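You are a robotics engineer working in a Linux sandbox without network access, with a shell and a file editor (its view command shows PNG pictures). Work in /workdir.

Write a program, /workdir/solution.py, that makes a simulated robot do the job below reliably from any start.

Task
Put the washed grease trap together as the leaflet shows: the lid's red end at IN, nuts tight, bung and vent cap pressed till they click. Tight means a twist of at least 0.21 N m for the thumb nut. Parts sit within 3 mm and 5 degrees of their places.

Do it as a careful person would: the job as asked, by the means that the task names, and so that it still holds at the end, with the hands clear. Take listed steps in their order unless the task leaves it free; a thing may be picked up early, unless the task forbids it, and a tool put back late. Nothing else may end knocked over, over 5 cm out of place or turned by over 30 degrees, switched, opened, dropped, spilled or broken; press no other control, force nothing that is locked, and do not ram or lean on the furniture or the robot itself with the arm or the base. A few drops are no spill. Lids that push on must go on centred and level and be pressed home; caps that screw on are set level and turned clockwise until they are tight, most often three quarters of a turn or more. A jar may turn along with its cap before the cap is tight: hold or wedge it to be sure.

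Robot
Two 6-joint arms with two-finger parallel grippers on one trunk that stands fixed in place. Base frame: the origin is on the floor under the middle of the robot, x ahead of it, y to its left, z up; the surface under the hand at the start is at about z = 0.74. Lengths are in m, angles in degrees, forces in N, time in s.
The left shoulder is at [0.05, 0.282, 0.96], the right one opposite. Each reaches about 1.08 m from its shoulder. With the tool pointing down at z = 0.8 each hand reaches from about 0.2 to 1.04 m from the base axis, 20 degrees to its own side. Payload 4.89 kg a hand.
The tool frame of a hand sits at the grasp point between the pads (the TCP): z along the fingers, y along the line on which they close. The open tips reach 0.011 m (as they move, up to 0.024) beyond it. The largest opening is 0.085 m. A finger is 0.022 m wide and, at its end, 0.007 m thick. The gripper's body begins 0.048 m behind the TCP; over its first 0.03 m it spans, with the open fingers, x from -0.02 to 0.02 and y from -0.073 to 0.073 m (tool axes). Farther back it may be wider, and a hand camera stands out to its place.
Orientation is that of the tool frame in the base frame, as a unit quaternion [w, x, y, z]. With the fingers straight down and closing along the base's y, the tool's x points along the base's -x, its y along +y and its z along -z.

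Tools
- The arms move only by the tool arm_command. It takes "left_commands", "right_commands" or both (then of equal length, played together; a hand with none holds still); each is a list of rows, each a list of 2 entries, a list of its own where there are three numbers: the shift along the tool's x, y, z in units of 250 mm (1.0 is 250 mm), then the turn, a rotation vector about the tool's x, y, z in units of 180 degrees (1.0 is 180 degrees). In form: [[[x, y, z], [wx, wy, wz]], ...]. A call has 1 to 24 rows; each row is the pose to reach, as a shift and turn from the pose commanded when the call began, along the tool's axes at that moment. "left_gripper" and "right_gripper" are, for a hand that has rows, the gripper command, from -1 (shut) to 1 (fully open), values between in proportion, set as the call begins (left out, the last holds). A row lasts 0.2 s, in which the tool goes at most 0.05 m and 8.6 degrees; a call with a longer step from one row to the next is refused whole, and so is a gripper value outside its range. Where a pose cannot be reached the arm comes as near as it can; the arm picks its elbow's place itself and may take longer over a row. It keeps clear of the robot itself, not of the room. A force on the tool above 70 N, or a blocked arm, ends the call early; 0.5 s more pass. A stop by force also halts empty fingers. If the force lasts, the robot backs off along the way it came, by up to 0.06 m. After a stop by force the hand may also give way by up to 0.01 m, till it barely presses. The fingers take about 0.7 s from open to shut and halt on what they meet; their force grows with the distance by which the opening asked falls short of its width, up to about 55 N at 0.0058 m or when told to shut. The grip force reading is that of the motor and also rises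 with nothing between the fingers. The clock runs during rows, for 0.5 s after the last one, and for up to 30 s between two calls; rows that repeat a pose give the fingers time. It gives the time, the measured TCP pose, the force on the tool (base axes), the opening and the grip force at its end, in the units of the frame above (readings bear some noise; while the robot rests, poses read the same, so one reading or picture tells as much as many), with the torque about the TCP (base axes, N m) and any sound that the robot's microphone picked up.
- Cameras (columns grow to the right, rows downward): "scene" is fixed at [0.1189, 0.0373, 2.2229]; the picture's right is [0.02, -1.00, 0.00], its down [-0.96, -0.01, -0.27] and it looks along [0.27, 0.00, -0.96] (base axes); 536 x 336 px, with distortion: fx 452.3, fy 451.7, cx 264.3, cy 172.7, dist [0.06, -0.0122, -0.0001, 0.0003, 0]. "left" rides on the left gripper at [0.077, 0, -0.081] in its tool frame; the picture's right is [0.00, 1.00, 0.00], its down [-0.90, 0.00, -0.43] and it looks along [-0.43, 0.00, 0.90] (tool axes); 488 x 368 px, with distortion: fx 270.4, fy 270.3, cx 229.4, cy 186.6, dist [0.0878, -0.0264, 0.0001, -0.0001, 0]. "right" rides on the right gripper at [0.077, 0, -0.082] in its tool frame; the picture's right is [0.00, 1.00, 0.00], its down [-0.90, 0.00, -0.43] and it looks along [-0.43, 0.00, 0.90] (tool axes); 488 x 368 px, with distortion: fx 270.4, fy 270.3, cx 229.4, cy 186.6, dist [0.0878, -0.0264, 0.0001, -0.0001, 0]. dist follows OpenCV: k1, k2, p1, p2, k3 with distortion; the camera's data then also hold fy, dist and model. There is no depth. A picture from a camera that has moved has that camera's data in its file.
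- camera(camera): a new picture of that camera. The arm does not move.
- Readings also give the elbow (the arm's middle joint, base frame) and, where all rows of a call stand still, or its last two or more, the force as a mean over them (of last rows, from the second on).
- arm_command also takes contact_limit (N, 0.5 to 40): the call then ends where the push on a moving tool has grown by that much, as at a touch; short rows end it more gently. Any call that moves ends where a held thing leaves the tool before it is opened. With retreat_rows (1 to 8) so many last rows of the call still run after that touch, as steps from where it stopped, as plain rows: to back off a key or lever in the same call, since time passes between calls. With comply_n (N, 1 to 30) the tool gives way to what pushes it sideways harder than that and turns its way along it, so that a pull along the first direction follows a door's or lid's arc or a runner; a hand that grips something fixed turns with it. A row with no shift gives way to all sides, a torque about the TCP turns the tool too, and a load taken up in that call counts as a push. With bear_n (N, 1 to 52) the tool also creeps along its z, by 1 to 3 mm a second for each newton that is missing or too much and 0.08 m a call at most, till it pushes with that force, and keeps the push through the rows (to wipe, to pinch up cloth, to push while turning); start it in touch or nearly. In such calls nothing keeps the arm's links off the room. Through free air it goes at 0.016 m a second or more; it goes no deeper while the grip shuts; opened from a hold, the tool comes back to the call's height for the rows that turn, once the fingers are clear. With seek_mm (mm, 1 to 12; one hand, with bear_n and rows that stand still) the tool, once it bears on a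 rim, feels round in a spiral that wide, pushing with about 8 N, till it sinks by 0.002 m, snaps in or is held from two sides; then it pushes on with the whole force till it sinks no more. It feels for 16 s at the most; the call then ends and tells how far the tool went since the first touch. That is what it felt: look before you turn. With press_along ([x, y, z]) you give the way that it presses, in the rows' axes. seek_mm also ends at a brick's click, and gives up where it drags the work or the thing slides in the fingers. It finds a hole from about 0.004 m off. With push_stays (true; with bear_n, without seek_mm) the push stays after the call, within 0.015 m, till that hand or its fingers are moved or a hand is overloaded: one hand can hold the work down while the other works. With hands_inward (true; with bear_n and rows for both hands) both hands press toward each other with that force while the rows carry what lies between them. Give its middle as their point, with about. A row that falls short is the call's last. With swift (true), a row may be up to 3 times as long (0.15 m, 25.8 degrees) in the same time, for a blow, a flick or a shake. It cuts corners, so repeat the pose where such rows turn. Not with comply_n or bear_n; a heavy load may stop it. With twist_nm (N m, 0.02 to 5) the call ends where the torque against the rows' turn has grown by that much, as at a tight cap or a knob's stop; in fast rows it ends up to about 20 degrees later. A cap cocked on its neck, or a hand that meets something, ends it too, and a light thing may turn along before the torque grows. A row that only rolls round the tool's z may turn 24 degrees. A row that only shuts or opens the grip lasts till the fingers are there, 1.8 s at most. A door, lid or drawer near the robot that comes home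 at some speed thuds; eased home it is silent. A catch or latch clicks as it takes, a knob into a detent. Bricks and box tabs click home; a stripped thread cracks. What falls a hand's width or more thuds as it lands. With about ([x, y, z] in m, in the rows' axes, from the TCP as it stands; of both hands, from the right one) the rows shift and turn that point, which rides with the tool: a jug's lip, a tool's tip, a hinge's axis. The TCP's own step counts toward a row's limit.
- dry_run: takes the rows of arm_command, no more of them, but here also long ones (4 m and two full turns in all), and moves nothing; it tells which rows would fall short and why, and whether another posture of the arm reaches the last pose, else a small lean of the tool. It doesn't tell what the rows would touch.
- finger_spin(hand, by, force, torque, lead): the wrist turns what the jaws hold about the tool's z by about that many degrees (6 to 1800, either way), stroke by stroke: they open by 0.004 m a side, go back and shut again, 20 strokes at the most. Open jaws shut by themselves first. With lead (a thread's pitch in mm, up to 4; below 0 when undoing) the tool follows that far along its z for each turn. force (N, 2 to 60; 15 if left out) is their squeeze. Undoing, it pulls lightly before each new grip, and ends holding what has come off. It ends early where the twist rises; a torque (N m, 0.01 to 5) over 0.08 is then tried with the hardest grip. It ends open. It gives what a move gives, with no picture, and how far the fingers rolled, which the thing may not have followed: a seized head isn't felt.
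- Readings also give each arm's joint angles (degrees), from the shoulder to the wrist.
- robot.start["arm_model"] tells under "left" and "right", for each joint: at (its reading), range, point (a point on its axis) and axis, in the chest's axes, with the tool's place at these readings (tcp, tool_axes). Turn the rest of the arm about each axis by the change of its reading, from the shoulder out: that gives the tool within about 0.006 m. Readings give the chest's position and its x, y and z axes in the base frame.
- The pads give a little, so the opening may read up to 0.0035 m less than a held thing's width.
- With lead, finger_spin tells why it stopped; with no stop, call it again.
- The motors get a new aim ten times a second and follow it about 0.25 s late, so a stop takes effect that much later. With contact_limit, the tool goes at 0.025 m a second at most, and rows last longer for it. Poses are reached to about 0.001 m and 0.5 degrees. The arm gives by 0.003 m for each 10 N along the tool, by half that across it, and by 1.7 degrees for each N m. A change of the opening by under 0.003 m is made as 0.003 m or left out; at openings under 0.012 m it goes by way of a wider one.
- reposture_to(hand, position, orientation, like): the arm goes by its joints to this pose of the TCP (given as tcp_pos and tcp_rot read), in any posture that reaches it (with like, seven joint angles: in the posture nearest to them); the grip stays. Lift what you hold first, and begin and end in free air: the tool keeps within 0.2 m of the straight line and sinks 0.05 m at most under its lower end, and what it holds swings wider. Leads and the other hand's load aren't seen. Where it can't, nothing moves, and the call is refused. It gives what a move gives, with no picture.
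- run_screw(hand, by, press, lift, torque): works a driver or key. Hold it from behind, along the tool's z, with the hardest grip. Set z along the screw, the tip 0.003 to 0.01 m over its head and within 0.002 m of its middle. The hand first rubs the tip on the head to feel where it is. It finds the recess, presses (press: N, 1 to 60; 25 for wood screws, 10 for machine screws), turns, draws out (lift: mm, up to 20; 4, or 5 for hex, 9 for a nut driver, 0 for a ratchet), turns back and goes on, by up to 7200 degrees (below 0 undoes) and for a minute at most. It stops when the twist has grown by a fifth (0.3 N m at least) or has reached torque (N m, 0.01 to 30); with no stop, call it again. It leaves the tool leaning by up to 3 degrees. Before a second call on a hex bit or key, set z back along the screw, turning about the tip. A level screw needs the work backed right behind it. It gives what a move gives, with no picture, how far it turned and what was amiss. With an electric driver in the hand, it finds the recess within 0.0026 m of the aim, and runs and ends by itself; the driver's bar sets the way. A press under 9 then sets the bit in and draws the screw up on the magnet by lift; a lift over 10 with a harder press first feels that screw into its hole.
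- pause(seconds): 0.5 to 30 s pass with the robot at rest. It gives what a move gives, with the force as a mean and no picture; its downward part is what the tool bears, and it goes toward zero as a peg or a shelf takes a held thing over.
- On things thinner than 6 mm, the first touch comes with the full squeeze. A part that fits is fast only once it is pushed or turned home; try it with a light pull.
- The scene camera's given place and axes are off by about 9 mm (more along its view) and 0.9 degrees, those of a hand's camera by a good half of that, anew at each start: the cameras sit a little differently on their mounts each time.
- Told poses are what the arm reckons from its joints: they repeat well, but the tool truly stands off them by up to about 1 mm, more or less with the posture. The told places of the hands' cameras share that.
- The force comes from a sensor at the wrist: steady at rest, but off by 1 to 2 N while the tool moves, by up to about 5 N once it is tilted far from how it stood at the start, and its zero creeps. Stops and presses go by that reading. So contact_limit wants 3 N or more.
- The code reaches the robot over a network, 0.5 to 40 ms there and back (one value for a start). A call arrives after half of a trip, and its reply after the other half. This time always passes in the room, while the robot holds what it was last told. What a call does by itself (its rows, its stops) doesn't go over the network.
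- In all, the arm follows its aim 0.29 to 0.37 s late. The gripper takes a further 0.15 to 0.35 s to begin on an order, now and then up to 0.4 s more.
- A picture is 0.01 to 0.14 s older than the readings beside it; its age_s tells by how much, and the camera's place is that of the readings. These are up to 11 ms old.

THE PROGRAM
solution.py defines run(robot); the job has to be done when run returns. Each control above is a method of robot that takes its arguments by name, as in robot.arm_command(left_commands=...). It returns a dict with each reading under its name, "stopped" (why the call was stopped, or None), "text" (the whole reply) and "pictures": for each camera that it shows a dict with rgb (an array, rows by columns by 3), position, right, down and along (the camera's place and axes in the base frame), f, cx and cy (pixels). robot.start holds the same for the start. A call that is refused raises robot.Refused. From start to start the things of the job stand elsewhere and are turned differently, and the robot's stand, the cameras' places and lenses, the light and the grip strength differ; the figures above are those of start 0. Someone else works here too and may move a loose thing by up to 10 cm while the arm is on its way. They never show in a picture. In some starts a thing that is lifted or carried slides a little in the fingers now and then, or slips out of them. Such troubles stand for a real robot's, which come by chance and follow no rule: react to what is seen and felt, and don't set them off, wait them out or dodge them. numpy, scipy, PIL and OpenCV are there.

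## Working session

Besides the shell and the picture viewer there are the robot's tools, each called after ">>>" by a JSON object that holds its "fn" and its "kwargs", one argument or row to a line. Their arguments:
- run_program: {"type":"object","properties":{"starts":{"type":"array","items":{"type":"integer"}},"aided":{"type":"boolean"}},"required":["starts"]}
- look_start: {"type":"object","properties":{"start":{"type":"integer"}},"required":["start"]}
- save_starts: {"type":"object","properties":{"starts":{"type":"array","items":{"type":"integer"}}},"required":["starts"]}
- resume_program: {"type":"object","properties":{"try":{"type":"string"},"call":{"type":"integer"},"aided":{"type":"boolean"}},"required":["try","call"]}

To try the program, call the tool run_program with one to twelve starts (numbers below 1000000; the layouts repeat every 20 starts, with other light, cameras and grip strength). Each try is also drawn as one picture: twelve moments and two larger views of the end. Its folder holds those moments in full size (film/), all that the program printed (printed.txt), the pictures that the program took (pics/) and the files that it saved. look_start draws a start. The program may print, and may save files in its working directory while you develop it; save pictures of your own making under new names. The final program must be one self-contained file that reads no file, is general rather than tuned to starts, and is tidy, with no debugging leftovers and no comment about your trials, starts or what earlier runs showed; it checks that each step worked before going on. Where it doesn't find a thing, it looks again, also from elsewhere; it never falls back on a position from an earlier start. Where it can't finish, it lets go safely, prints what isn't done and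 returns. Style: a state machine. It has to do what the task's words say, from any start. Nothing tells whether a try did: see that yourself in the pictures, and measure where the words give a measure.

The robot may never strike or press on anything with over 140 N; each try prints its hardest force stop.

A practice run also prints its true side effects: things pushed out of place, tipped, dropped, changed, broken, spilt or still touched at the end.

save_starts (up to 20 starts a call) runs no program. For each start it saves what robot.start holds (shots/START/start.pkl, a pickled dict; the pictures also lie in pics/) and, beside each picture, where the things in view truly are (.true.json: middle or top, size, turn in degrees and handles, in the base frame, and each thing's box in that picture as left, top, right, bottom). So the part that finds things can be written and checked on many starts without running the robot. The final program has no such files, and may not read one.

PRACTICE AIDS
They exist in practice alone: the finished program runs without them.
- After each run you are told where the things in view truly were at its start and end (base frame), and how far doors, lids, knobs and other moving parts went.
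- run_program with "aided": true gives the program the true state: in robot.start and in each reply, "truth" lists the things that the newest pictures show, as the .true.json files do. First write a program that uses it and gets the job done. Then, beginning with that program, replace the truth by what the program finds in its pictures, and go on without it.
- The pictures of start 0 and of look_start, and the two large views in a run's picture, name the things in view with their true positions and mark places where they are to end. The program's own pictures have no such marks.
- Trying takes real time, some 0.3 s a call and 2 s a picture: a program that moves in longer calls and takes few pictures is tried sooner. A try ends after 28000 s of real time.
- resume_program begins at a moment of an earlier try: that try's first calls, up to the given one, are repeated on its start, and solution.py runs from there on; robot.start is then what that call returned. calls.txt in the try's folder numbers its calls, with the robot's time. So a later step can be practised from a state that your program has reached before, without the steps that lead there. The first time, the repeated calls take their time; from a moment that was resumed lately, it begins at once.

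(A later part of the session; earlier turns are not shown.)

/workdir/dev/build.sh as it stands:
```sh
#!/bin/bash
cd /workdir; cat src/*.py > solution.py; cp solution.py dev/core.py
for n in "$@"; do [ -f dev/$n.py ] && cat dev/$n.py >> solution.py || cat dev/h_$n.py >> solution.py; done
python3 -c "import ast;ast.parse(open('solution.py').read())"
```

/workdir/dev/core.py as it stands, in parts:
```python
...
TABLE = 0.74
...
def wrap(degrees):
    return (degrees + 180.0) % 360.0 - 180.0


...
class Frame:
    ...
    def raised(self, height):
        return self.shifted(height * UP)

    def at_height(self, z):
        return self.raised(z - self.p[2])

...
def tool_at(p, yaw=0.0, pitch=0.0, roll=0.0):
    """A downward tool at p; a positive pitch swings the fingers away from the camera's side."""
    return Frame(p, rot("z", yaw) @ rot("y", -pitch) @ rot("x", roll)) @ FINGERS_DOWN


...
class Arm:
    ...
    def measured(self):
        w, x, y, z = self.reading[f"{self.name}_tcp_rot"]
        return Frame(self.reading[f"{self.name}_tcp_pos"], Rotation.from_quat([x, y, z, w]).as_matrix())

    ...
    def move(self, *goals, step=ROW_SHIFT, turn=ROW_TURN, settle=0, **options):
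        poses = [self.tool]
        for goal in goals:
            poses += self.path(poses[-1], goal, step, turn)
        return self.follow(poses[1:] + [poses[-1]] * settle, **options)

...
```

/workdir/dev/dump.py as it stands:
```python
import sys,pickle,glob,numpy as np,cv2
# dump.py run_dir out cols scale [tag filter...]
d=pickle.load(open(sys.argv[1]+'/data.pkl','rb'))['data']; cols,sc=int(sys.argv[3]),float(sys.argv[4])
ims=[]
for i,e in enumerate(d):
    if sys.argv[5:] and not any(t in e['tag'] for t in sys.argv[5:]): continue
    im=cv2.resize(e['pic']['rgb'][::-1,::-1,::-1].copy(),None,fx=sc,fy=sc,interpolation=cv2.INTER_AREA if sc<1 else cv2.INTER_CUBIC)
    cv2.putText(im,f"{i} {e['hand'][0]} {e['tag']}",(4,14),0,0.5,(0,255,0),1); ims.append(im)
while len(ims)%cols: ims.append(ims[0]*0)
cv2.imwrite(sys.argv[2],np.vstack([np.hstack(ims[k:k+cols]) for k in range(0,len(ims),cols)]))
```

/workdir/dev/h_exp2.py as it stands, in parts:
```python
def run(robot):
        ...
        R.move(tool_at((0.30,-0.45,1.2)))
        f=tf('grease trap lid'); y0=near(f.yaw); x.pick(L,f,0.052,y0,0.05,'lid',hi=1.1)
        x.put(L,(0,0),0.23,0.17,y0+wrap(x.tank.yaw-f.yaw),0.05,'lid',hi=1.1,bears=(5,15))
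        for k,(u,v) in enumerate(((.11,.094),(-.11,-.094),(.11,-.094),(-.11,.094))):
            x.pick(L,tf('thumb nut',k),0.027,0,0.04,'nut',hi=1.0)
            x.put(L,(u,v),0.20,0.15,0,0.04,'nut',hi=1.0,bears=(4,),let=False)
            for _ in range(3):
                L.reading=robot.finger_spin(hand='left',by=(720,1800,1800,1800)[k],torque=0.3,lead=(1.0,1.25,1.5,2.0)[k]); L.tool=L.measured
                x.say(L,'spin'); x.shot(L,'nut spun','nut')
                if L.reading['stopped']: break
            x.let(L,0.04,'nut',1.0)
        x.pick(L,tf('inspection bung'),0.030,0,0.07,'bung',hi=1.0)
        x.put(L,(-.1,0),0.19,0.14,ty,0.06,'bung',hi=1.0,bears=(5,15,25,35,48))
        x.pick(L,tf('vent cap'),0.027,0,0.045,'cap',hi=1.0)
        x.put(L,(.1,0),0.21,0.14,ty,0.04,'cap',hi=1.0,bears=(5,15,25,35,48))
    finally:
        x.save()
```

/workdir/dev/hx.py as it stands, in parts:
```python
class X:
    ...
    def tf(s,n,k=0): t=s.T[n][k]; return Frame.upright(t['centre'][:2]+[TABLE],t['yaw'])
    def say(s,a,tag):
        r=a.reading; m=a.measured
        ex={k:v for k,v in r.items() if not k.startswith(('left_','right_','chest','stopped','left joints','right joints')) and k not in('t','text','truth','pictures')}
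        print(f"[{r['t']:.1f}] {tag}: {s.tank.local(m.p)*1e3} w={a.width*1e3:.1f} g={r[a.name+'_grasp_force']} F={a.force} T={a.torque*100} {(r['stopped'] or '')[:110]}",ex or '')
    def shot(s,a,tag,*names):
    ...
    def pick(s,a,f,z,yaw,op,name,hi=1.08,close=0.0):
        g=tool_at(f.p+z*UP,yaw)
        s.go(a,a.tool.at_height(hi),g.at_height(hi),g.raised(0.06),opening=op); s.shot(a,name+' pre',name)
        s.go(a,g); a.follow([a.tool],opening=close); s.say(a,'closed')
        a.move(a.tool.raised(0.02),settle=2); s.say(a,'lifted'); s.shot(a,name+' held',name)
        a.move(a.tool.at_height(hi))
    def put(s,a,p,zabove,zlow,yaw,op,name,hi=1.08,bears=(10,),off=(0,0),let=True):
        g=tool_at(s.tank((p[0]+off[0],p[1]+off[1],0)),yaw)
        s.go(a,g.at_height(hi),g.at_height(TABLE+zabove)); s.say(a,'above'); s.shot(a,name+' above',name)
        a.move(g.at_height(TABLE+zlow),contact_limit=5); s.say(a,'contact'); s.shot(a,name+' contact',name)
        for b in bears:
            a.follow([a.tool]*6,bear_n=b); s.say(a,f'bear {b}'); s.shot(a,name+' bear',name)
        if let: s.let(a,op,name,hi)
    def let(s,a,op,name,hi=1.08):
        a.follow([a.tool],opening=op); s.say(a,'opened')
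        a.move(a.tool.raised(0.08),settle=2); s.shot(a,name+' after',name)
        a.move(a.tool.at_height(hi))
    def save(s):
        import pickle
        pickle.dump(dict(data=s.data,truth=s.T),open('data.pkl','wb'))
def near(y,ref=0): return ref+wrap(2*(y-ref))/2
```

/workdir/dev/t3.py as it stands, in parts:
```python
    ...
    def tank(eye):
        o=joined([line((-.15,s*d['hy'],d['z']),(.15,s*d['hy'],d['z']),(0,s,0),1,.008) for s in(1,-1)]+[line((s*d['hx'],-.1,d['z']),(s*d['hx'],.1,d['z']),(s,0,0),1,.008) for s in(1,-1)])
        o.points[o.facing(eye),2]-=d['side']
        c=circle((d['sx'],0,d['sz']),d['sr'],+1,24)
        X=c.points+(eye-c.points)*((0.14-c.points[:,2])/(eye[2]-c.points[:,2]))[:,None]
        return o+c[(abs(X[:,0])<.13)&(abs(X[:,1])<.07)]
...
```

```bash
cd /workdir && d=$(ls -d runs/*_start0 | tail -1); cut -c1-260 $d/printed.txt | sed 's/stopped in row . ([a-z]* hand): the force on the tool changed.*/CONTACT/'
```

```text
      standpipe [ 298.6 -149.1   32. ] yaw 154.0 tilt 0 [ 0. 64.] in tool [ 0.1  0.3 88.1]
[10.2] closed: [ 298.9 -149.2   60.1] w=38.9 g=54.0 F=[-0.1  0.2  0.2] T=[-3. -1. -1.]  
[11.5] lifted: [ 299.1 -149.2   79.9] w=38.9 g=53.7 F=[-0.2 -0.4 -0.3] T=[ 5. -4. -1.]  
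      standpipe [ 298.6 -149.1   52. ] yaw 155.0 tilt 0 [20. 84.] in tool [ 0.   0.5 27.9]
[17.4] above: [ 95.8  -0.8 134.8] w=38.9 g=54.2 F=[-0.2 -0.1  0. ] T=[ 1. -2.  0.]  
      standpipe [ 96.3  -0.7 107. ] yaw 75.0 tilt 0 [ 75. 139.] in tool [-0.5 -0.  27.8]
[19.4] contact: [ 95.6  -0.1 110.4] w=38.9 g=54.4 F=[ 0.2  0.3 -0.3] T=[5. 1. 0.] CONTACT
      standpipe [95.5  0.4 82. ] yaw 75.0 tilt 0 [ 50. 114.] in tool [ 0.1  0.4 28.4]
[21.2] bear 5: [ 95.6  -0.1 110.4] w=38.9 g=54.1 F=[-0.4 -0.5  4.2] T=[ 1. 16.  1.]  
      standpipe [95.5  0.4 82. ] yaw 75.0 tilt 0 [ 50. 114.] in tool [ 0.1  0.4 28.4]
[23.1] bear 10: [ 95.6  -0.1 110.3] w=38.9 g=53.7 F=[-1.8 -1.6 10.5] T=[-3. 19.  1.]  
      standpipe [95.5  0.4 82. ] yaw 75.0 tilt 0 [ 50. 114.] in tool [ 0.2  0.5 28.3]
[25.0] bear 20: [ 94.7   0.  105.3] w=38.9 g=54.3 F=[-3.4 -2.  16.9] T=[-16.  28.  -1.]  
      standpipe [95.4 -0.6 77. ] yaw 75.0 tilt 0 [ 45. 109.] in tool [-0.6 -0.6 28.3]
[26.9] bear 30: [95.1 -0.1 93.9] w=38.9 g=54.8 F=[-4.1 -0.7 26.7] T=[-26.  72.  -1.]  
      standpipe [95.4 -0.6 66. ] yaw 75.0 tilt 0 [34. 98.] in tool [-0.3 -0.5 27.9]
[28.8] bear 45: [95.1 -0.1 93.8] w=38.9 g=54.1 F=[-9.9 -3.6 44.8] T=[-42.  55.  -7.]  
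      standpipe [95.5  0.4 66. ] yaw 75.0 tilt 0 [34. 98.] in tool [-0.4  0.5 27.8]
[30.9] opened: [95.1 -0.1 93.7] w=52.4 g=0.0 F=[-0.2  0.   0. ] T=[-2. -4.  1.]  
      standpipe [95.5  0.4 66. ] yaw 75.0 tilt 0 [34. 98.] in tool [-0.1  0.5 86.8]
      pipe hood [ 232.2 -244.    24. ] yaw 78.0 tilt 0 [ 0. 48.] in tool [-0.5  0.7 78. ]
[42.8] closed: [ 232.4 -244.1   42.4] w=49.9 g=54.3 F=[ 0.1 -0.1  0.5] T=[-1.  1.  0.]  
[44.0] lifted: [ 232.4 -243.8   62.6] w=49.9 g=54.5 F=[-0.1 -0.1 -0.4] T=[ 1. -1. -1.]  
      pipe hood [ 232.2 -244.    44. ] yaw 78.0 tilt 0 [20. 68.] in tool [ 0.2  0.3 18.6]
[50.0] above: [ 94.9  -0.2 170.1] w=49.9 g=54.6 F=[ 0.5  0.1 -0.2] T=[-3.  8.  1.]  
      pipe hood [ 94.4  -0.4 152. ] yaw -2.0 tilt 0 [127. 176.] in tool [ 0.6 -0.1 18.1]
[53.7] contact: [ 94.9   0.7 100.5] w=49.9 g=54.1 F=[-0.4  0.4  1.2] T=[ 0. -6.  1.] CONTACT
      pipe hood [94.5  0.6 82. ] yaw -2.0 tilt 0 [ 58. 106.] in tool [ 0.4 -0.  18.5]
[55.6] bear 5: [ 94.8   0.8 100.4] w=49.9 g=54.7 F=[-1.1 -0.2  4.5] T=[ -1. -12.  -1.]  
      pipe hood [94.5  0.6 82. ] yaw -2.0 tilt 0 [ 58. 106.] in tool [ 0.3 -0.1 18.4]
[57.5] bear 10: [ 94.8   0.7 100.4] w=49.9 g=54.2 F=[ 1.  -1.   8.5] T=[-5. 12.  3.]  
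      pipe hood [94.5  0.6 82. ] yaw -2.0 tilt 0 [ 58. 106.] in tool [ 0.3 -0.  18.4]
[59.4] bear 20: [ 94.8   0.8 100.4] w=49.9 g=54.6 F=[-1.4 -2.9 20.2] T=[ 5.  5. -2.]  
      pipe hood [94.5  0.6 82. ] yaw -2.0 tilt 0 [ 58. 106.] in tool [ 0.3 -0.1 18.4]
[61.3] bear 30: [ 94.8   0.8 100.3] w=49.9 g=55.2 F=[-3.4 -3.9 27.6] T=[ 7. -1.  4.]  
      pipe hood [94.5  0.6 82. ] yaw -2.0 tilt 0 [ 58. 106.] in tool [ 0.2 -0.2 18.3]
[63.4] opened: [ 94.8   0.7 100.4] w=60.7 g=0.0 F=[-0.6  0.1  0.4] T=[-1. -8. -1.]  
      pipe hood [94.5  0.6 82. ] yaw -2.0 tilt 0 [ 58. 106.] in tool [ 0.2  0.1 83.8]
      weir plate [353.3  16.9  71. ] yaw 0.0 tilt 0 [  6. 136.] in tool [  0.3   0.5 118.4]
[74.4] closed: [353.7  16.9 129.9] w=2.9 g=50.5 F=[0.1 0.9 0.1] T=[1. 2. 0.]  
[75.6] lifted: [353.7  16.6 150.1] w=2.9 g=50.0 F=[-0.2  0.6 -2.1] T=[-3. -1. -3.]  
      weir plate [353.3  16.9  91. ] yaw 0.0 tilt 0 [ 26. 156.] in tool [-0.3  0.4 59.1]
[80.4] above: [  3.6   0.1 279.7] w=2.9 g=49.8 F=[ 0.3  0.3 -1.2] T=[-4.  4.  1.]  
      weir plate [  4.1   0.3 221. ] yaw 0.0 tilt 0 [156. 286.] in tool [-0.2 -0.5 58.7]
[85.9] contact: [  1.8  -0.6 165.2] w=2.9 g=49.8 F=[-1.3  4.  -2.8] T=[ 14.  -3. -16.] CONTACT
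      weir plate [  1.   -0.2 106. ] yaw 0.0 tilt 0 [ 41. 171.] in tool [-0.4  0.5 59.2]
[87.8] bear 5: [  1.9  -0.3 160.1] w=2.9 g=50.0 F=[-0.8  5.8  0. ] T=[ 16.   5. -15.]  
      weir plate [  1.   -0.2 101. ] yaw 0.0 tilt 1 [ 36. 166.] in tool [-0.1  0.4 59.1]
[89.5] opened: [  1.9  -0.2 160.1] w=18.0 g=0.1 F=[-0.1  0.1  0.1] T=[-2.  0.  0.]  
      weir plate [ 1.  -0.2 69. ] yaw 0.0 tilt 0 [  4. 134.] in tool [ -0.5   1.3 170.1]
      baffle plate [394.9  16.7  71. ] yaw 0.0 tilt 2 [  6. 136.] in tool [ -0.2  -0.2 119.3]
[101.8] closed: [394.4  16.3 130.5] w=2.9 g=49.7 F=[0.2 1.3 0.1] T=[11.  8. -1.]  
[103.1] lifted: [394.7  16.5 150.7] w=2.9 g=49.3 F=[ 0.   0.3 -2.3] T=[ 1.  2. -3.]  
      baffle plate [394.1  17.8  91. ] yaw 0.0 tilt 0 [ 26. 156.] in tool [-1.5  0.4 59.7]
[107.9] above: [ 44.8   1.8 281. ] w=2.9 g=50.0 F=[ 0.1  0.3 -2.2] T=[-3.  1. -1.]  
      baffle plate [ 44.3   3.4 221. ] yaw 0.0 tilt 0 [156. 286.] in tool [-1.7  0.4 60. ]
[109.4] contact: [ 44.6   2.3 266.2] w=2.9 g=50.4 F=[-0.1  0.4 -1.1] T=[-6. -6.  0.] CONTACT
      baffle plate [ 44.3   3.4 206. ] yaw 0.0 tilt 0 [141. 272.] in tool [-1.2  0.2 60.2]
[111.3] bear 5: [ 44.4   2.2 265.8] w=2.9 g=50.6 F=[-1.6 -0.2  2.6] T=[ -3. -19.  -1.]  
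      baffle plate [ 44.3   3.4 206. ] yaw 0.0 tilt 1 [140. 272.] in tool [-0.9  0.  59.8]
[113.0] opened: [ 44.5   2.2 265.8] w=18.0 g=0.1 F=[-0.2  0.1  0.3] T=[-3. -2.  0.]  
   tank moved [ 1.  -0.2  0. ] 0.0
      baffle plate [ 43.4 -12.7  85. ] yaw 0.0 tilt 90 [  4. 165.] in tool [ 16.4  -0.6 258. ]
      baffle plate [434.5  16.8  71. ] yaw 0.0 tilt 2 [  6. 136.] in tool [  0.3  -1.2 119.5]
[127.5] closed: [432.9  17.  130.1] w=2.9 g=50.3 F=[-0.4  0.6  0.2] T=[10. -1.  0.]  
[128.8] lifted: [433.   16.7 150.4] w=2.9 g=50.1 F=[-0.3  0.2 -2.3] T=[-1. -2. -2.]  
      baffle plate [433.5  17.   91. ] yaw 0.0 tilt 0 [ 26. 157.] in tool [-0.2 -0.3 59.4]
[136.5] above: [-44.7  -0.1 280.2] w=2.9 g=50.3 F=[-0.1  0.  -2.2] T=[-1. -1. -1.]  
      baffle plate [-44.7  -0.2 221. ] yaw 0.0 tilt 0 [156. 286.] in tool [ 0.3  0.  59.2]
[143.5] contact: [-44.8   0.6 128.1] w=2.9 g=50.5 F=[ 0.2  0.1 -2. ] T=[-2.  5.  0.] CONTACT
      baffle plate [-44.5   0.7  69. ] yaw 0.0 tilt 0 [  4. 134.] in tool [ 0.2 -0.2 59.1]
[145.4] bear 5: [-45.1   0.3 128. ] w=2.9 g=50.2 F=[0.2 0.  5.1] T=[-15.  29.   0.]  
      baffle plate [-44.7  -0.2  69. ] yaw 0.0 tilt 0 [  4. 134.] in tool [ 1.  -0.4 59. ]
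[147.3] opened: [-45.   -0.2 128. ] w=18.0 g=0.0 F=[-0.1  0.1  0.1] T=[-2. -1.  1.]  
      baffle plate [-44.7  -0.2  69. ] yaw 0.0 tilt 0 [  4. 134.] in tool [  0.7  -0.4 136.5]
      scrap basket [256.2   1.5  47. ] yaw -3.0 tilt 0 [ 0. 95.] in tool [ -0.1  -0.7 112.9]
[159.5] closed: [256.2   1.9 100. ] w=13.9 g=54.8 F=[-0.6 -0.1  0. ] T=[  4. -10.   1.]  
[160.7] lifted: [256.1   2.  120.1] w=13.9 g=54.9 F=[ 0.1 -0.4 -2.4] T=[ 5.  2. -1.]  
      scrap basket [256.2   1.5  68. ] yaw -3.0 tilt 0 [ 20. 115.] in tool [ 0.5 -0.1 52.1]
[167.8] above: [-100.     0.5  260. ] w=13.9 g=55.2 F=[-0.3 -0.3 -2.3] T=[ 3. -4. -1.]  
      scrap basket [-99.6  -0.7 208. ] yaw 0.0 tilt 0 [160. 255.] in tool [ 1.2 -0.6 52. ]
[169.5] contact: [-99.7   0.1 241.4] w=13.9 g=54.5 F=[ 0.3 -0.3 -1.1] T=[ 7. 14. -1.] CONTACT
      scrap basket [-99.6  -0.7 189. ] yaw 0.0 tilt 0 [141. 237.] in tool [ 0.7 -0.2 52.4]
[171.4] bear 5: [-99.5   0.3 241. ] w=13.9 g=54.6 F=[1.2 0.1 2.9] T=[ 7. 38. -2.]  
      scrap basket [-99.6  -0.7 188. ] yaw 0.0 tilt 1 [140. 237.] in tool [ 0.6  0.1 53. ]
[173.3] opened: [-99.5   0.3 240.9] w=34.8 g=0.0 F=[ 0.1  0.  -0.1] T=[-1.  1. -1.]  
      scrap basket [-99.1   2.2 156. ] yaw -1.0 tilt 25 [ 79. 233.] in tool [ -2.7  -0.9 162.8]
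      grease trap tank [ 0.  0. 79.] yaw 0.0 tilt 0 [  0. 158.] in tool [   0.1 -100.5  258.8]
      grease trap lid [-347.6    9.5   24. ] yaw -115.0 tilt 0 [ 0. 49.] in tool [-0.6  0.9 87.4]
[186.9] closed: [-347.3    9.    51.9] w=16.1 g=55.3 F=[1.7 0.1 1.3] T=[ 9. 19. -3.]  
[188.2] lifted: [-347.2    9.    71.6] w=16.1 g=55.2 F=[ 1.1  0.1 -5.4] T=[-2. 13. -2.]  
      grease trap lid [-347.6    9.5   44. ] yaw -115.0 tilt 0 [19. 69.] in tool [-0.3  0.6 27.6]
[199.6] above: [ -0.5   0.6 225.8] w=15.6 g=55.0 F=[ 3.3 -6.3 34.7] T=[-24.  10.  -1.]  
   tank moved [-1.   0.2  0. ] 0.0
      grease trap lid [  2.1   0.6 217. ] yaw 0.0 tilt 17 [147. 287.] in tool [ 1.6 -0.2  8.8]
[200.6] contact: [  1.2   1.  225.6] w=15.6 g=54.9 F=[-0.3 -2.1 -1.7] T=[ 5.  3. -1.] CONTACT
      grease trap lid [  3.3   1.4 217. ] yaw 0.0 tilt 17 [147. 286.] in tool [ 2.1 -0.4  8.6]
[202.5] bear 5: [  0.7   1.2 225.8] w=15.6 g=54.4 F=[ 0.1 -3.1 -0.1] T=[ 7.  7. -1.]  
      grease trap lid [  2.3   1.6 217. ] yaw 0.0 tilt 17 [147. 287.] in tool [ 1.6 -0.4  8.8]
[204.3] bear 15: [  1.2   1.4 225.6] w=15.6 g=55.0 F=[ 2.  -3.8  8.4] T=[ 5. 25. -1.]  
      grease trap lid [  2.3   1.6 217. ] yaw 0.0 tilt 17 [147. 286.] in tool [ 1.2 -0.2  8.6]
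[206.3] opened: [  1.1   1.4 225.6] w=49.6 g=0.1 F=[ 0.5 -0.6  0.6] T=[7. 5. 0.]  
      grease trap lid [  2.3   1.6 217. ] yaw 0.0 tilt 17 [147. 286.] in tool [ 2.  -0.1 82.6]
   tank moved [0.2 1.  0. ] 0.0
      thumb nut [-170.5 -137.5    8. ] yaw -27.0 tilt 0 [ 0. 16.] in tool [-0.1 -0.2 78.3]
[222.7] closed: [-168.2 -128.5   55.1] w=0.0 g=0.1 F=[ 0.2 -2.9  3.4] T=[28. -3. -8.] stopped in row 1 (left hand): the force on the tool passed its limit at 72 N (the readings are from after the  {'stops so far': '3, the hardest at 96 N'}
[224.0] lifted: [-168.6 -128.6   74.7] w=39.6 g=0.1 F=[ 0.3 -0.8 -0.2] T=[11.  2. -1.]  {'stops so far': '3, the hardest at 96 N'}
   tank moved [ 1.  -0.2  0. ] -1.0
      thumb nut [-169.  -140.3    8. ] yaw -26.0 tilt 0 [ 0. 16.] in tool [14.4  1.1 65.8]
[233.4] above: [109.2  94.  199.5] w=39.6 g=0.0 F=[ 1.4 -0.5  0.7] T=[ 6. 18. -1.]  {'stops so far': '3, the hardest at 96 N'}
      thumb nut [   2.  -204.8    8. ] yaw 153.0 tilt 0 [ 0. 16.] in tool [312.   61.2 190.6]
[235.8] contact: [109.1  93.6 164.1] w=39.6 g=0.7 F=[1.  0.1 1.7] T=[ 5. 12. -2.] CONTACT
      thumb nut [   2.  -204.8    8. ] yaw 153.0 tilt 0 [ 0. 16.] in tool [311.3  60.7 156. ]
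[237.7] bear 4: [109.2  93.6 164.1] w=39.6 g=0.8 F=[0.7 0.1 4.4] T=[10. 17. -1.]  {'stops so far': '3, the hardest at 96 N'}
      thumb nut [   2.  -204.8    8. ] yaw 153.0 tilt 0 [ 0. 16.] in tool [311.3  60.4 156.1]
[291.9] spin: [108.5  94.3 165.8] w=12.7 g=0.0 F=[ 0.6 -1.   1.2] T=[13.  7. -2.]  {'stops so far': '3, the hardest at 96 N', 'fingers rolled': 720.0, 'strokes': 6}
   tank moved [-1.   0.2  0. ] 0.0
      thumb nut [   3. -205.    8.] yaw 153.0 tilt 0 [ 0. 16.] in tool [312.   62.8 156.3]
[345.9] spin: [109.5  94.3 165.8] w=12.7 g=0.1 F=[ 1.  -1.2  0.3] T=[15. 12. -2.]  {'stops so far': '3, the hardest at 96 N', 'fingers rolled': 720.0, 'strokes': 6}
      thumb nut [   3. -205.    8.] yaw 153.0 tilt 0 [ 0. 16.] in tool [311.9  66.8 155.2]
[399.5] spin: [109.4  94.5 165.8] w=12.7 g=0.1 F=[ 0.4 -1.6 -0.1] T=[22.  2. -1.]  {'stops so far': '3, the hardest at 96 N', 'fingers rolled': 720.0, 'strokes': 6}
      thumb nut [   3. -205.    8.] yaw 153.0 tilt 0 [ 0. 16.] in tool [311.6  69.8 154.9]
[401.0] opened: [109.4  94.5 165.8] w=40.0 g=0.1 F=[ 0.4 -1.4  0. ] T=[17.  3.  0.]  {'stops so far': '3, the hardest at 96 N'}
      thumb nut [   3. -205.    8.] yaw 153.0 tilt 0 [ 0. 16.] in tool [312.2  70.  235.2]
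   tank moved [0.2 1.  0. ] 0.0
      thumb nut [-108.2 -159.     8. ] yaw 153.0 tilt 0 [ 0. 16.] in tool [ 23.7   2.2 105.7]
[417.7] closed: [-104.7 -135.   111.4] w=0.0 g=44.7 F=[-4.2  1.2  6.8] T=[25.  2.  3.]  {'stops so far': '8, the hardest at 108 N'}
[419.0] lifted: [-103.8 -132.7  129.9] w=0.0 g=44.2 F=[ 0.7 -1.7  0.2] T=[24.  8.  0.]  {'stops so far': '8, the hardest at 108 N'}
   tank moved [0.3 2.  0. ] -1.0
      thumb nut [-105.7 -162.9    8. ] yaw 154.0 tilt 0 [ 0. 16.] in tool [ 45.1   3.  116.3]
[426.4] above: [-109.4  -87.4  223.2] w=0.0 g=44.4 F=[13.9  0.8 51.2] T=[30.  9.  1.]  {'stops so far': '9, the hardest at 108 N'}
   tank moved [-0.6  3.1  0. ] -1.0
      thumb nut [-102.2 -167.8    8. ] yaw 155.0 tilt 0 [ 0. 16.] in tool [ 79.3 -14.6 213.3]
[427.4] contact: [-107.3  -92.1  222.4] w=0.0 g=44.1 F=[ 1.5 -1.1  0.4] T=[14. 20.  0.] CONTACT
      thumb nut [-162.8 -152.3    8. ] yaw -24.0 tilt 0 [ 0. 16.] in tool [ 72.1  47.3 212.7]
[429.3] bear 4: [-107.3  -91.5  215.4] w=0.0 g=43.8 F=[ 0.2 -0.7  0.7] T=[9. 2. 1.]  {'heard': 'thud, thud, thud, thud', 'stops so far': '9, the hardest at 108 N'}
      thumb nut [-162.8 -152.3    8. ] yaw -24.0 tilt 0 [ 0. 16.] in tool [ 72.5  47.3 205.7]
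[431.5] spin: [-107.3  -91.5  215.5] w=0.0 g=44.3 F=[ 0.2 -0.9  0.4] T=[11.  3.  1.] the jaws are shut, and hold nothing {'stops so far': '9, the hardest at 108 N', 'fingers rolled': 0.0, 'strokes': 0}
      thumb nut [-162.8 -152.3    8. ] yaw -24.0 tilt 0 [ 0. 16.] in tool [ 72.5  47.3 205.8]
[432.9] opened: [-107.3  -91.5  215.5] w=40.0 g=0.1 F=[ 0.  -0.9  0.5] T=[12. -1.  0.]  {'stops so far': '9, the hardest at 108 N'}
      thumb nut [-162.8 -152.3    8. ] yaw -24.0 tilt 0 [ 0. 16.] in tool [ 74.5  46.2 285.9]
      thumb nut [-162.8 -152.3    8. ] yaw -24.0 tilt 0 [ 0. 16.] in tool [-75.6  45.2  79.1]
[441.1] closed: [-127.2 -232.2   27.2] w=0.0 g=44.2 F=[ 0.2 -1.   2.2] T=[18.  6.  1.]  {'stops so far': '9, the hardest at 108 N'}
[441.9] lifted: [-127.3 -231.8   46.6] w=0.0 g=43.9 F=[ 0.9 -0.9 -0.7] T=[12. 13. -2.] stopped in row 3 (left hand): the held thing left the tool; the commanded pose is now the measured one {'stops so far': '9, the hardest at 108 N'}
      thumb nut [-162.8 -152.3    8. ] yaw -24.0 tilt 0 [ 0. 16.] in tool [-74.6  45.   38.5]
[446.5] above: [110.6 -94.6 200.2] w=0.0 g=44.3 F=[ 0.5 -0.8  1.2] T=[10.  5. -1.]  {'stops so far': '9, the hardest at 108 N'}
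      thumb nut [-162.8 -152.3    8. ] yaw -24.0 tilt 0 [ 0. 16.] in tool [ 90.6 264.3 192.2]
[448.2] contact: [110.6 -94.4 181.3] w=0.0 g=44.8 F=[ 1.2 -0.9  1.2] T=[11. 13.  0.] CONTACT
      thumb nut [-162.8 -152.3    8. ] yaw -24.0 tilt 0 [ 0. 16.] in tool [ 90.8 264.3 173.3]
[450.1] bear 4: [110.5 -94.5 181.3] w=0.0 g=44.7 F=[ 0.9 -0.5  3.4] T=[10. 17.  0.]  {'stops so far': '9, the hardest at 108 N'}
      thumb nut [-162.8 -152.3    8. ] yaw -24.0 tilt 0 [ 0. 16.] in tool [ 90.7 264.2 173.3]
[452.2] spin: [110.5 -94.5 181.3] w=0.0 g=44.2 F=[ 1.2 -0.6  0.8] T=[ 9. 17.  1.] the jaws are shut, and hold nothing {'stops so far': '9, the hardest at 108 N', 'fingers rolled': 0.0, 'strokes': 0}
      thumb nut [-162.8 -152.3    8. ] yaw -24.0 tilt 0 [ 0. 16.] in tool [ 90.4 264.2 173.5]
[453.7] opened: [110.5 -94.5 181.3] w=40.0 g=0.0 F=[ 1.  -0.7  0.7] T=[10. 14.  0.]  {'stops so far': '9, the hardest at 108 N'}
      thumb nut [-162.8 -152.3    8. ] yaw -24.0 tilt 0 [ 0. 16.] in tool [ 90.9 263.3 253. ]
      thumb nut [-162.8 -152.3    8. ] yaw -24.0 tilt 0 [ 0. 16.] in tool [-36.9 178.4  78.4]
[466.6] closed: [  12.4 -206.1   71.8] w=0.0 g=45.2 F=[-1.1 -0.2  8.6] T=[7. 1. 1.]  {'stops so far': '12, the hardest at 108 N'}
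[467.4] lifted: [  11.6 -206.4   88.2] w=0.0 g=43.6 F=[ 0.7 -0.4  0.5] T=[ 8.  9. -2.] stopped in row 3 (left hand): the held thing left the tool; the commanded pose is now the measured one {'stops so far': '12, the hardest at 108 N'}
      thumb nut [-162.8 -152.3    8. ] yaw -24.0 tilt 0 [ 0. 16.] in tool [-30.  179.   82.6]
[472.0] above: [-109.3   94.1  199.6] w=0.0 g=44.1 F=[0.5 0.  0.4] T=[0. 8. 1.]  {'stops so far': '12, the hardest at 108 N'}
      thumb nut [-162.8 -152.3    8. ] yaw -24.0 tilt 0 [ 0. 16.] in tool [250.4  22.9 192.6]
[473.7] contact: [-109.3   94.5  181.3] w=0.0 g=43.9 F=[-0.4 -1.   2.1] T=[12. -1.  1.] CONTACT
      thumb nut [-162.8 -152.3    8. ] yaw -24.0 tilt 0 [ 0. 16.] in tool [250.9  22.5 174.3]
[475.6] bear 4: [-109.3   94.5  181.3] w=0.0 g=44.0 F=[-0.2 -0.7  3.7] T=[11.  1.  1.]  {'stops so far': '12, the hardest at 108 N'}
      thumb nut [-162.8 -152.3    8. ] yaw -24.0 tilt 0 [ 0. 16.] in tool [250.9  22.5 174.3]
[477.8] spin: [-109.3   94.5  181.3] w=0.0 g=44.2 F=[ 0.  -0.8  0.6] T=[ 9. -1.  2.] the jaws are shut, and hold nothing {'stops so far': '12, the hardest at 108 N', 'fingers rolled': 0.0, 'strokes': 0}
      thumb nut [-162.8 -152.3    8. ] yaw -24.0 tilt 0 [ 0. 16.] in tool [250.9  22.8 174.3]
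[479.3] opened: [-109.7   94.9  181.4] w=40.0 g=0.0 F=[1.9 1.4 0.6] T=[13.  7.  1.]  {'stops so far': '12, the hardest at 108 N'}
   tank moved [0. 0. 0.] 1.0
      thumb nut [-165.4 -149.4    8. ] yaw -25.0 tilt 0 [ 0. 16.] in tool [249.7  22.8 254.3]
      inspection bung [  854.  -1166.2  -716. ] yaw -139.0 tilt 90 [-748. -683.] in tool [ 842.8 -869.8  802.4]
[491.6] closed: [ 112.6 -210.3   30.1] w=0.0 g=39.4 F=[ 1.  -0.6  0.8] T=[ 7. 13.  1.]  {'stops so far': '12, the hardest at 108 N'}
[492.9] lifted: [ 113.3 -210.4   50.4] w=0.0 g=39.9 F=[-0.3 -1.  -0.3] T=[14. -4. -2.]  {'stops so far': '12, the hardest at 108 N'}
      inspection bung [  854.  -1166.2  -716. ] yaw -139.0 tilt 90 [-748. -683.] in tool [ 846.7 -866.3  763. ]
[498.0] above: [-100.4   -0.4  190.2] w=0.0 g=40.0 F=[ 1.3 -0.2  1.1] T=[ 1. 19.  2.]  {'stops so far': '12, the hardest at 108 N'}
      inspection bung [  854.  -1166.2  -716. ] yaw -139.0 tilt 90 [-748. -683.] in tool [ -910.  -1203.1   903. ]
[499.7] contact: [-100.7   -0.1  174.1] w=0.0 g=39.9 F=[ 0.8 -0.6  0.6] T=[ 7. 10. -1.] CONTACT
      inspection bung [  854.  -1166.2  -716. ] yaw -139.0 tilt 90 [-748. -683.] in tool [ -910.3 -1203.4   886.9]
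[501.5] bear 5: [-101.    -0.2  167.3] w=0.0 g=39.9 F=[0.8 0.8 1.5] T=[-6. 12.  0.]  {'stops so far': '12, the hardest at 108 N'}
      inspection bung [  854.  -1166.2  -716. ] yaw -139.0 tilt 90 [-748. -683.] in tool [ -910.6 -1203.3   880.1]
[503.4] bear 15: [-100.7   -0.5  162.9] w=0.0 g=40.9 F=[-1.6  0.8 15.1] T=[-10.  25.   3.]  {'stops so far': '12, the hardest at 108 N'}
      inspection bung [  854.  -1166.2  -716. ] yaw -139.0 tilt 90 [-748. -683.] in tool [ -903.4 -1204.    881.6]
[505.3] bear 25: [-100.7   -0.5  162.7] w=0.0 g=39.8 F=[-3.9  1.1 24.4] T=[-17.  31.   4.]  {'stops so far': '12, the hardest at 108 N'}
   tank moved [0. 0. 0.] -1.0
      inspection bung [  874.2 -1151.1  -716. ] yaw -138.0 tilt 90 [-748. -683.] in tool [ -899.7 -1202.4   887.2]
[507.2] bear 35: [-100.7   -2.2  162.6] w=0.0 g=40.7 F=[-6.3  1.9 36.1] T=[-30.  47.   7.]  {'stops so far': '12, the hardest at 108 N'}
      inspection bung [  874.2 -1151.1  -716. ] yaw -138.0 tilt 90 [-748. -683.] in tool [ -894.  -1204.7   889.8]
[509.1] bear 48: [-100.8   -2.2  162.4] w=0.0 g=40.3 F=[-9.   2.5 47.1] T=[-46.  52.  10.]  {'stops so far': '12, the hardest at 108 N'}
      inspection bung [  874.2 -1151.1  -716. ] yaw -138.0 tilt 90 [-748. -683.] in tool [ -891.6 -1204.5   892.4]
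[511.6] opened: [-101.2   -1.1  161.4] w=60.0 g=0.2 F=[ 1.  -1.1  0.9] T=[16. 12. -1.]  {'stops so far': '12, the hardest at 108 N'}
   tank moved [-0.2 -2.   0. ] 1.0
      inspection bung [  854.3 -1164.2  -716. ] yaw -139.0 tilt 90 [-748. -683.] in tool [ -905.5 -1200.    941. ]
      vent cap [ 183.  -242.8   12. ] yaw 80.0 tilt 0 [ 0. 25.] in tool [ 7.2 -7.8 74.2]
[523.7] closed: [ 177.6 -234.7   27.1] w=26.0 g=54.7 F=[ 1.  -0.2  0.8] T=[ 2. 14.  1.]  {'stops so far': '12, the hardest at 108 N'}
[525.0] lifted: [ 177.3 -234.6   46.3] w=26.0 g=54.7 F=[ 0.8 -0.4  0.2] T=[4. 9. 0.]  {'stops so far': '12, the hardest at 108 N'}
      vent cap [ 177. -242.   32.] yaw 80.0 tilt 0 [20. 45.] in tool [ 7.4 -0.8 14.3]
[530.2] above: [ 99.7   0.  209.8] w=26.0 g=54.3 F=[0.7 0.2 1.2] T=[-4.  7.  1.]  {'stops so far': '12, the hardest at 108 N'}
      vent cap [ 92.9   0.1 195. ] yaw 0.0 tilt 0 [183. 208.] in tool [ 6.8  0.3 14.8]
[533.6] contact: [ 99.6   0.  140.1] w=26.0 g=55.2 F=[ 1.3 -0.1  0.6] T=[-1. 17.  0.]  {'stops so far': '12, the hardest at 108 N'}
      vent cap [ 92.9   0.1 126. ] yaw 0.0 tilt 0 [113. 138.] in tool [ 6.7  0.3 14.1]
[535.5] bear 5: [ 99.6  -0.3 133. ] w=26.0 g=54.6 F=[ 1.  -0.9  0.7] T=[11. 12.  0.]  {'stops so far': '12, the hardest at 108 N'}
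      vent cap [ 92.9   0.1 119. ] yaw 0.0 tilt 0 [106. 131.] in tool [ 6.7  0.6 14. ]
[537.4] bear 15: [ 99.8  -0.1 132.7] w=26.0 g=54.3 F=[-1.5  0.6 13.3] T=[18. 24.  2.]  {'stops so far': '12, the hardest at 108 N'}
      vent cap [ 92.9   0.1 118. ] yaw 0.0 tilt 0 [106. 131.] in tool [ 6.8  0.4 14.7]
[539.3] bear 25: [ 99.9   0.1 132.7] w=26.0 g=54.4 F=[-4.1  2.  26.2] T=[26. 37.  1.]  {'stops so far': '12, the hardest at 108 N'}
      vent cap [ 92.9   0.1 118. ] yaw 0.0 tilt 0 [106. 131.] in tool [ 6.9  0.2 14.7]
[541.2] bear 35: [100.1   0.2 132.6] w=26.0 g=54.7 F=[-3.2  2.6 33.6] T=[34. 31.  4.]  {'stops so far': '12, the hardest at 108 N'}
      vent cap [ 92.9   0.1 118. ] yaw 0.0 tilt 0 [106. 131.] in tool [ 7.1  0.1 14.6]
[543.1] bear 48: [100.5   0.3 128.9] w=26.0 g=54.9 F=[-4.6  1.8 48.6] T=[35. 71.  0.]  {'stops so far': '12, the hardest at 108 N'}
      vent cap [ 92.9   0.1 118. ] yaw 0.0 tilt 0 [106. 131.] in tool [ 7.6  0.  10.9]
[545.4] opened: [100.5   0.9 128.9] w=40.8 g=0.1 F=[0.6 0.2 0.8] T=[-5.  6.  2.]  {'stops so far': '12, the hardest at 108 N'}
      vent cap [ 93.1   1.1 118. ] yaw 0.0 tilt 0 [106. 131.] in tool [ 6.8  1.5 68.5]
```

```bash
cd /workdir
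cd dev && python3 dump.py ../runs/007_start0 a.png 4 0.8 "standpipe above" "standpipe after" "hood above" "hood after" "weir above" "weir held" "baffle above" "baffle after" "basket above" "lid held" "cap held"
```

```text
(no output)
```

View /workdir/dev/a.png

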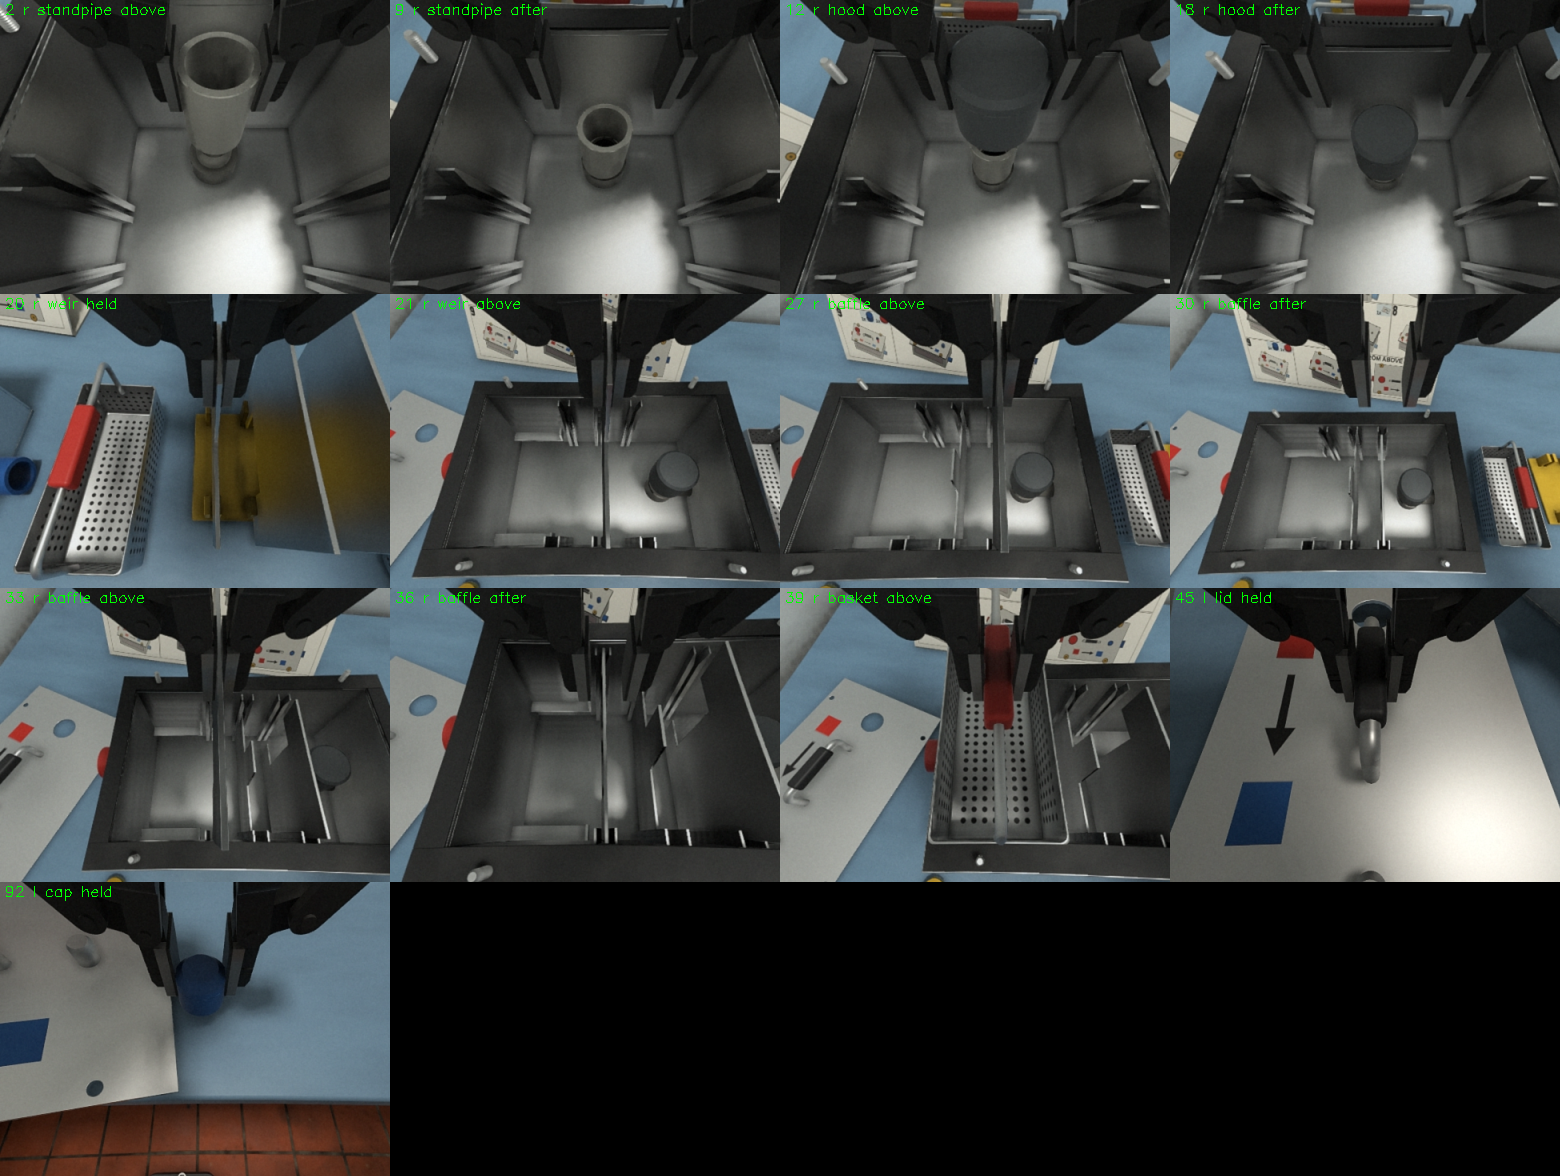

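```bash
cd /workdir && cat > dev/h_exp3.py <<'E'

def run(robot):
    x=X(robot); L,R=x.L,x.R; tf=x.tf
    L.move(L.tool.at_height(1.15),tool_at((0.30,0.42,1.2)))
    ty=near(x.tank.yaw); py=near(x.tank.yaw+90)
    def z(a): return (a.measured.p[2]-TABLE)*1e3
    try:
        f=tf('scrap basket'); x.pick(R,f,0.100,near(f.yaw+90),0.04,'basket')
        for off in ((0.002,0.001),(0.002,0.002),(0.002,0),(0.002,-0.001)):
            x.put(R,(-0.1,0),0.25,0.11,py,0.035,'basket',bears=(4,),off=off,let=False,hi=1.0)
            if z(R)<200: break
            R.move(R.tool.raised(0.01))
        else: return
        x.let(R,0.035,'basket')
        x.shot(R,'full','tank')
        R.move(tool_at((0.30,-0.45,1.2)))
        f=tf('grease trap lid'); y0=near(f.yaw); x.pick(L,f,0.052,y0,0.05,'lid',hi=1.1)
        for off in ((0,0),(0,0.001),(0.001,0),(0,-0.001),(-0.001,0)):
            x.put(L,(0,0),0.23,0.17,y0+wrap(x.tank.yaw-f.yaw),0.05,'lid',hi=1.1,bears=(3,10),off=off,let=False)
            if z(L)<200: break
            L.move(L.tool.raised(0.01))
        else: return
        x.let(L,0.05,'lid',1.05)
        for k,(u,v),lead,off in ((3,(.11,.094),1.0,(0,0)),(2,(-.11,-.094),2.0,(0.0015,0))):
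            x.pick(L,tf('thumb nut',k),0.027,0,0.04,'nut',hi=1.0)
            x.put(L,(u,v),0.20,0.15,0,0.04,'nut',hi=1.0,bears=(4,),let=False,off=off)
            for _ in range(8):
                L.reading=robot.finger_spin(hand='left',by=360,torque=0.3,lead=lead); L.tool=L.measured
                x.say(L,'spin'); x.shot(L,'nut spun','nut')
                if L.reading['stopped']: print(L.reading['stopped']); break
            x.let(L,0.04,'nut',1.0)
        x.pick(L,tf('inspection bung'),0.032,0,0.07,'bung',hi=1.0)
        x.put(L,(-.1,0),0.19,0.14,ty,0.06,'bung',hi=1.0,bears=(5,15,25,35,45))
        x.pick(L,tf('vent cap'),0.030,0,0.045,'cap',hi=1.0)
        x.put(L,(.1,0),0.21,0.14,ty,0.04,'cap',hi=1.0,bears=(5,15,25,35,45))
    finally:
        x.save()
E
sed -i "s/{(r\['stopped'\] or '')\[:110\]}/{(r['stopped'] or '').replace('stopped in row','')[:60]}/" dev/hx.py
dev/build.sh hx exp3
```

```text
(no output)
```

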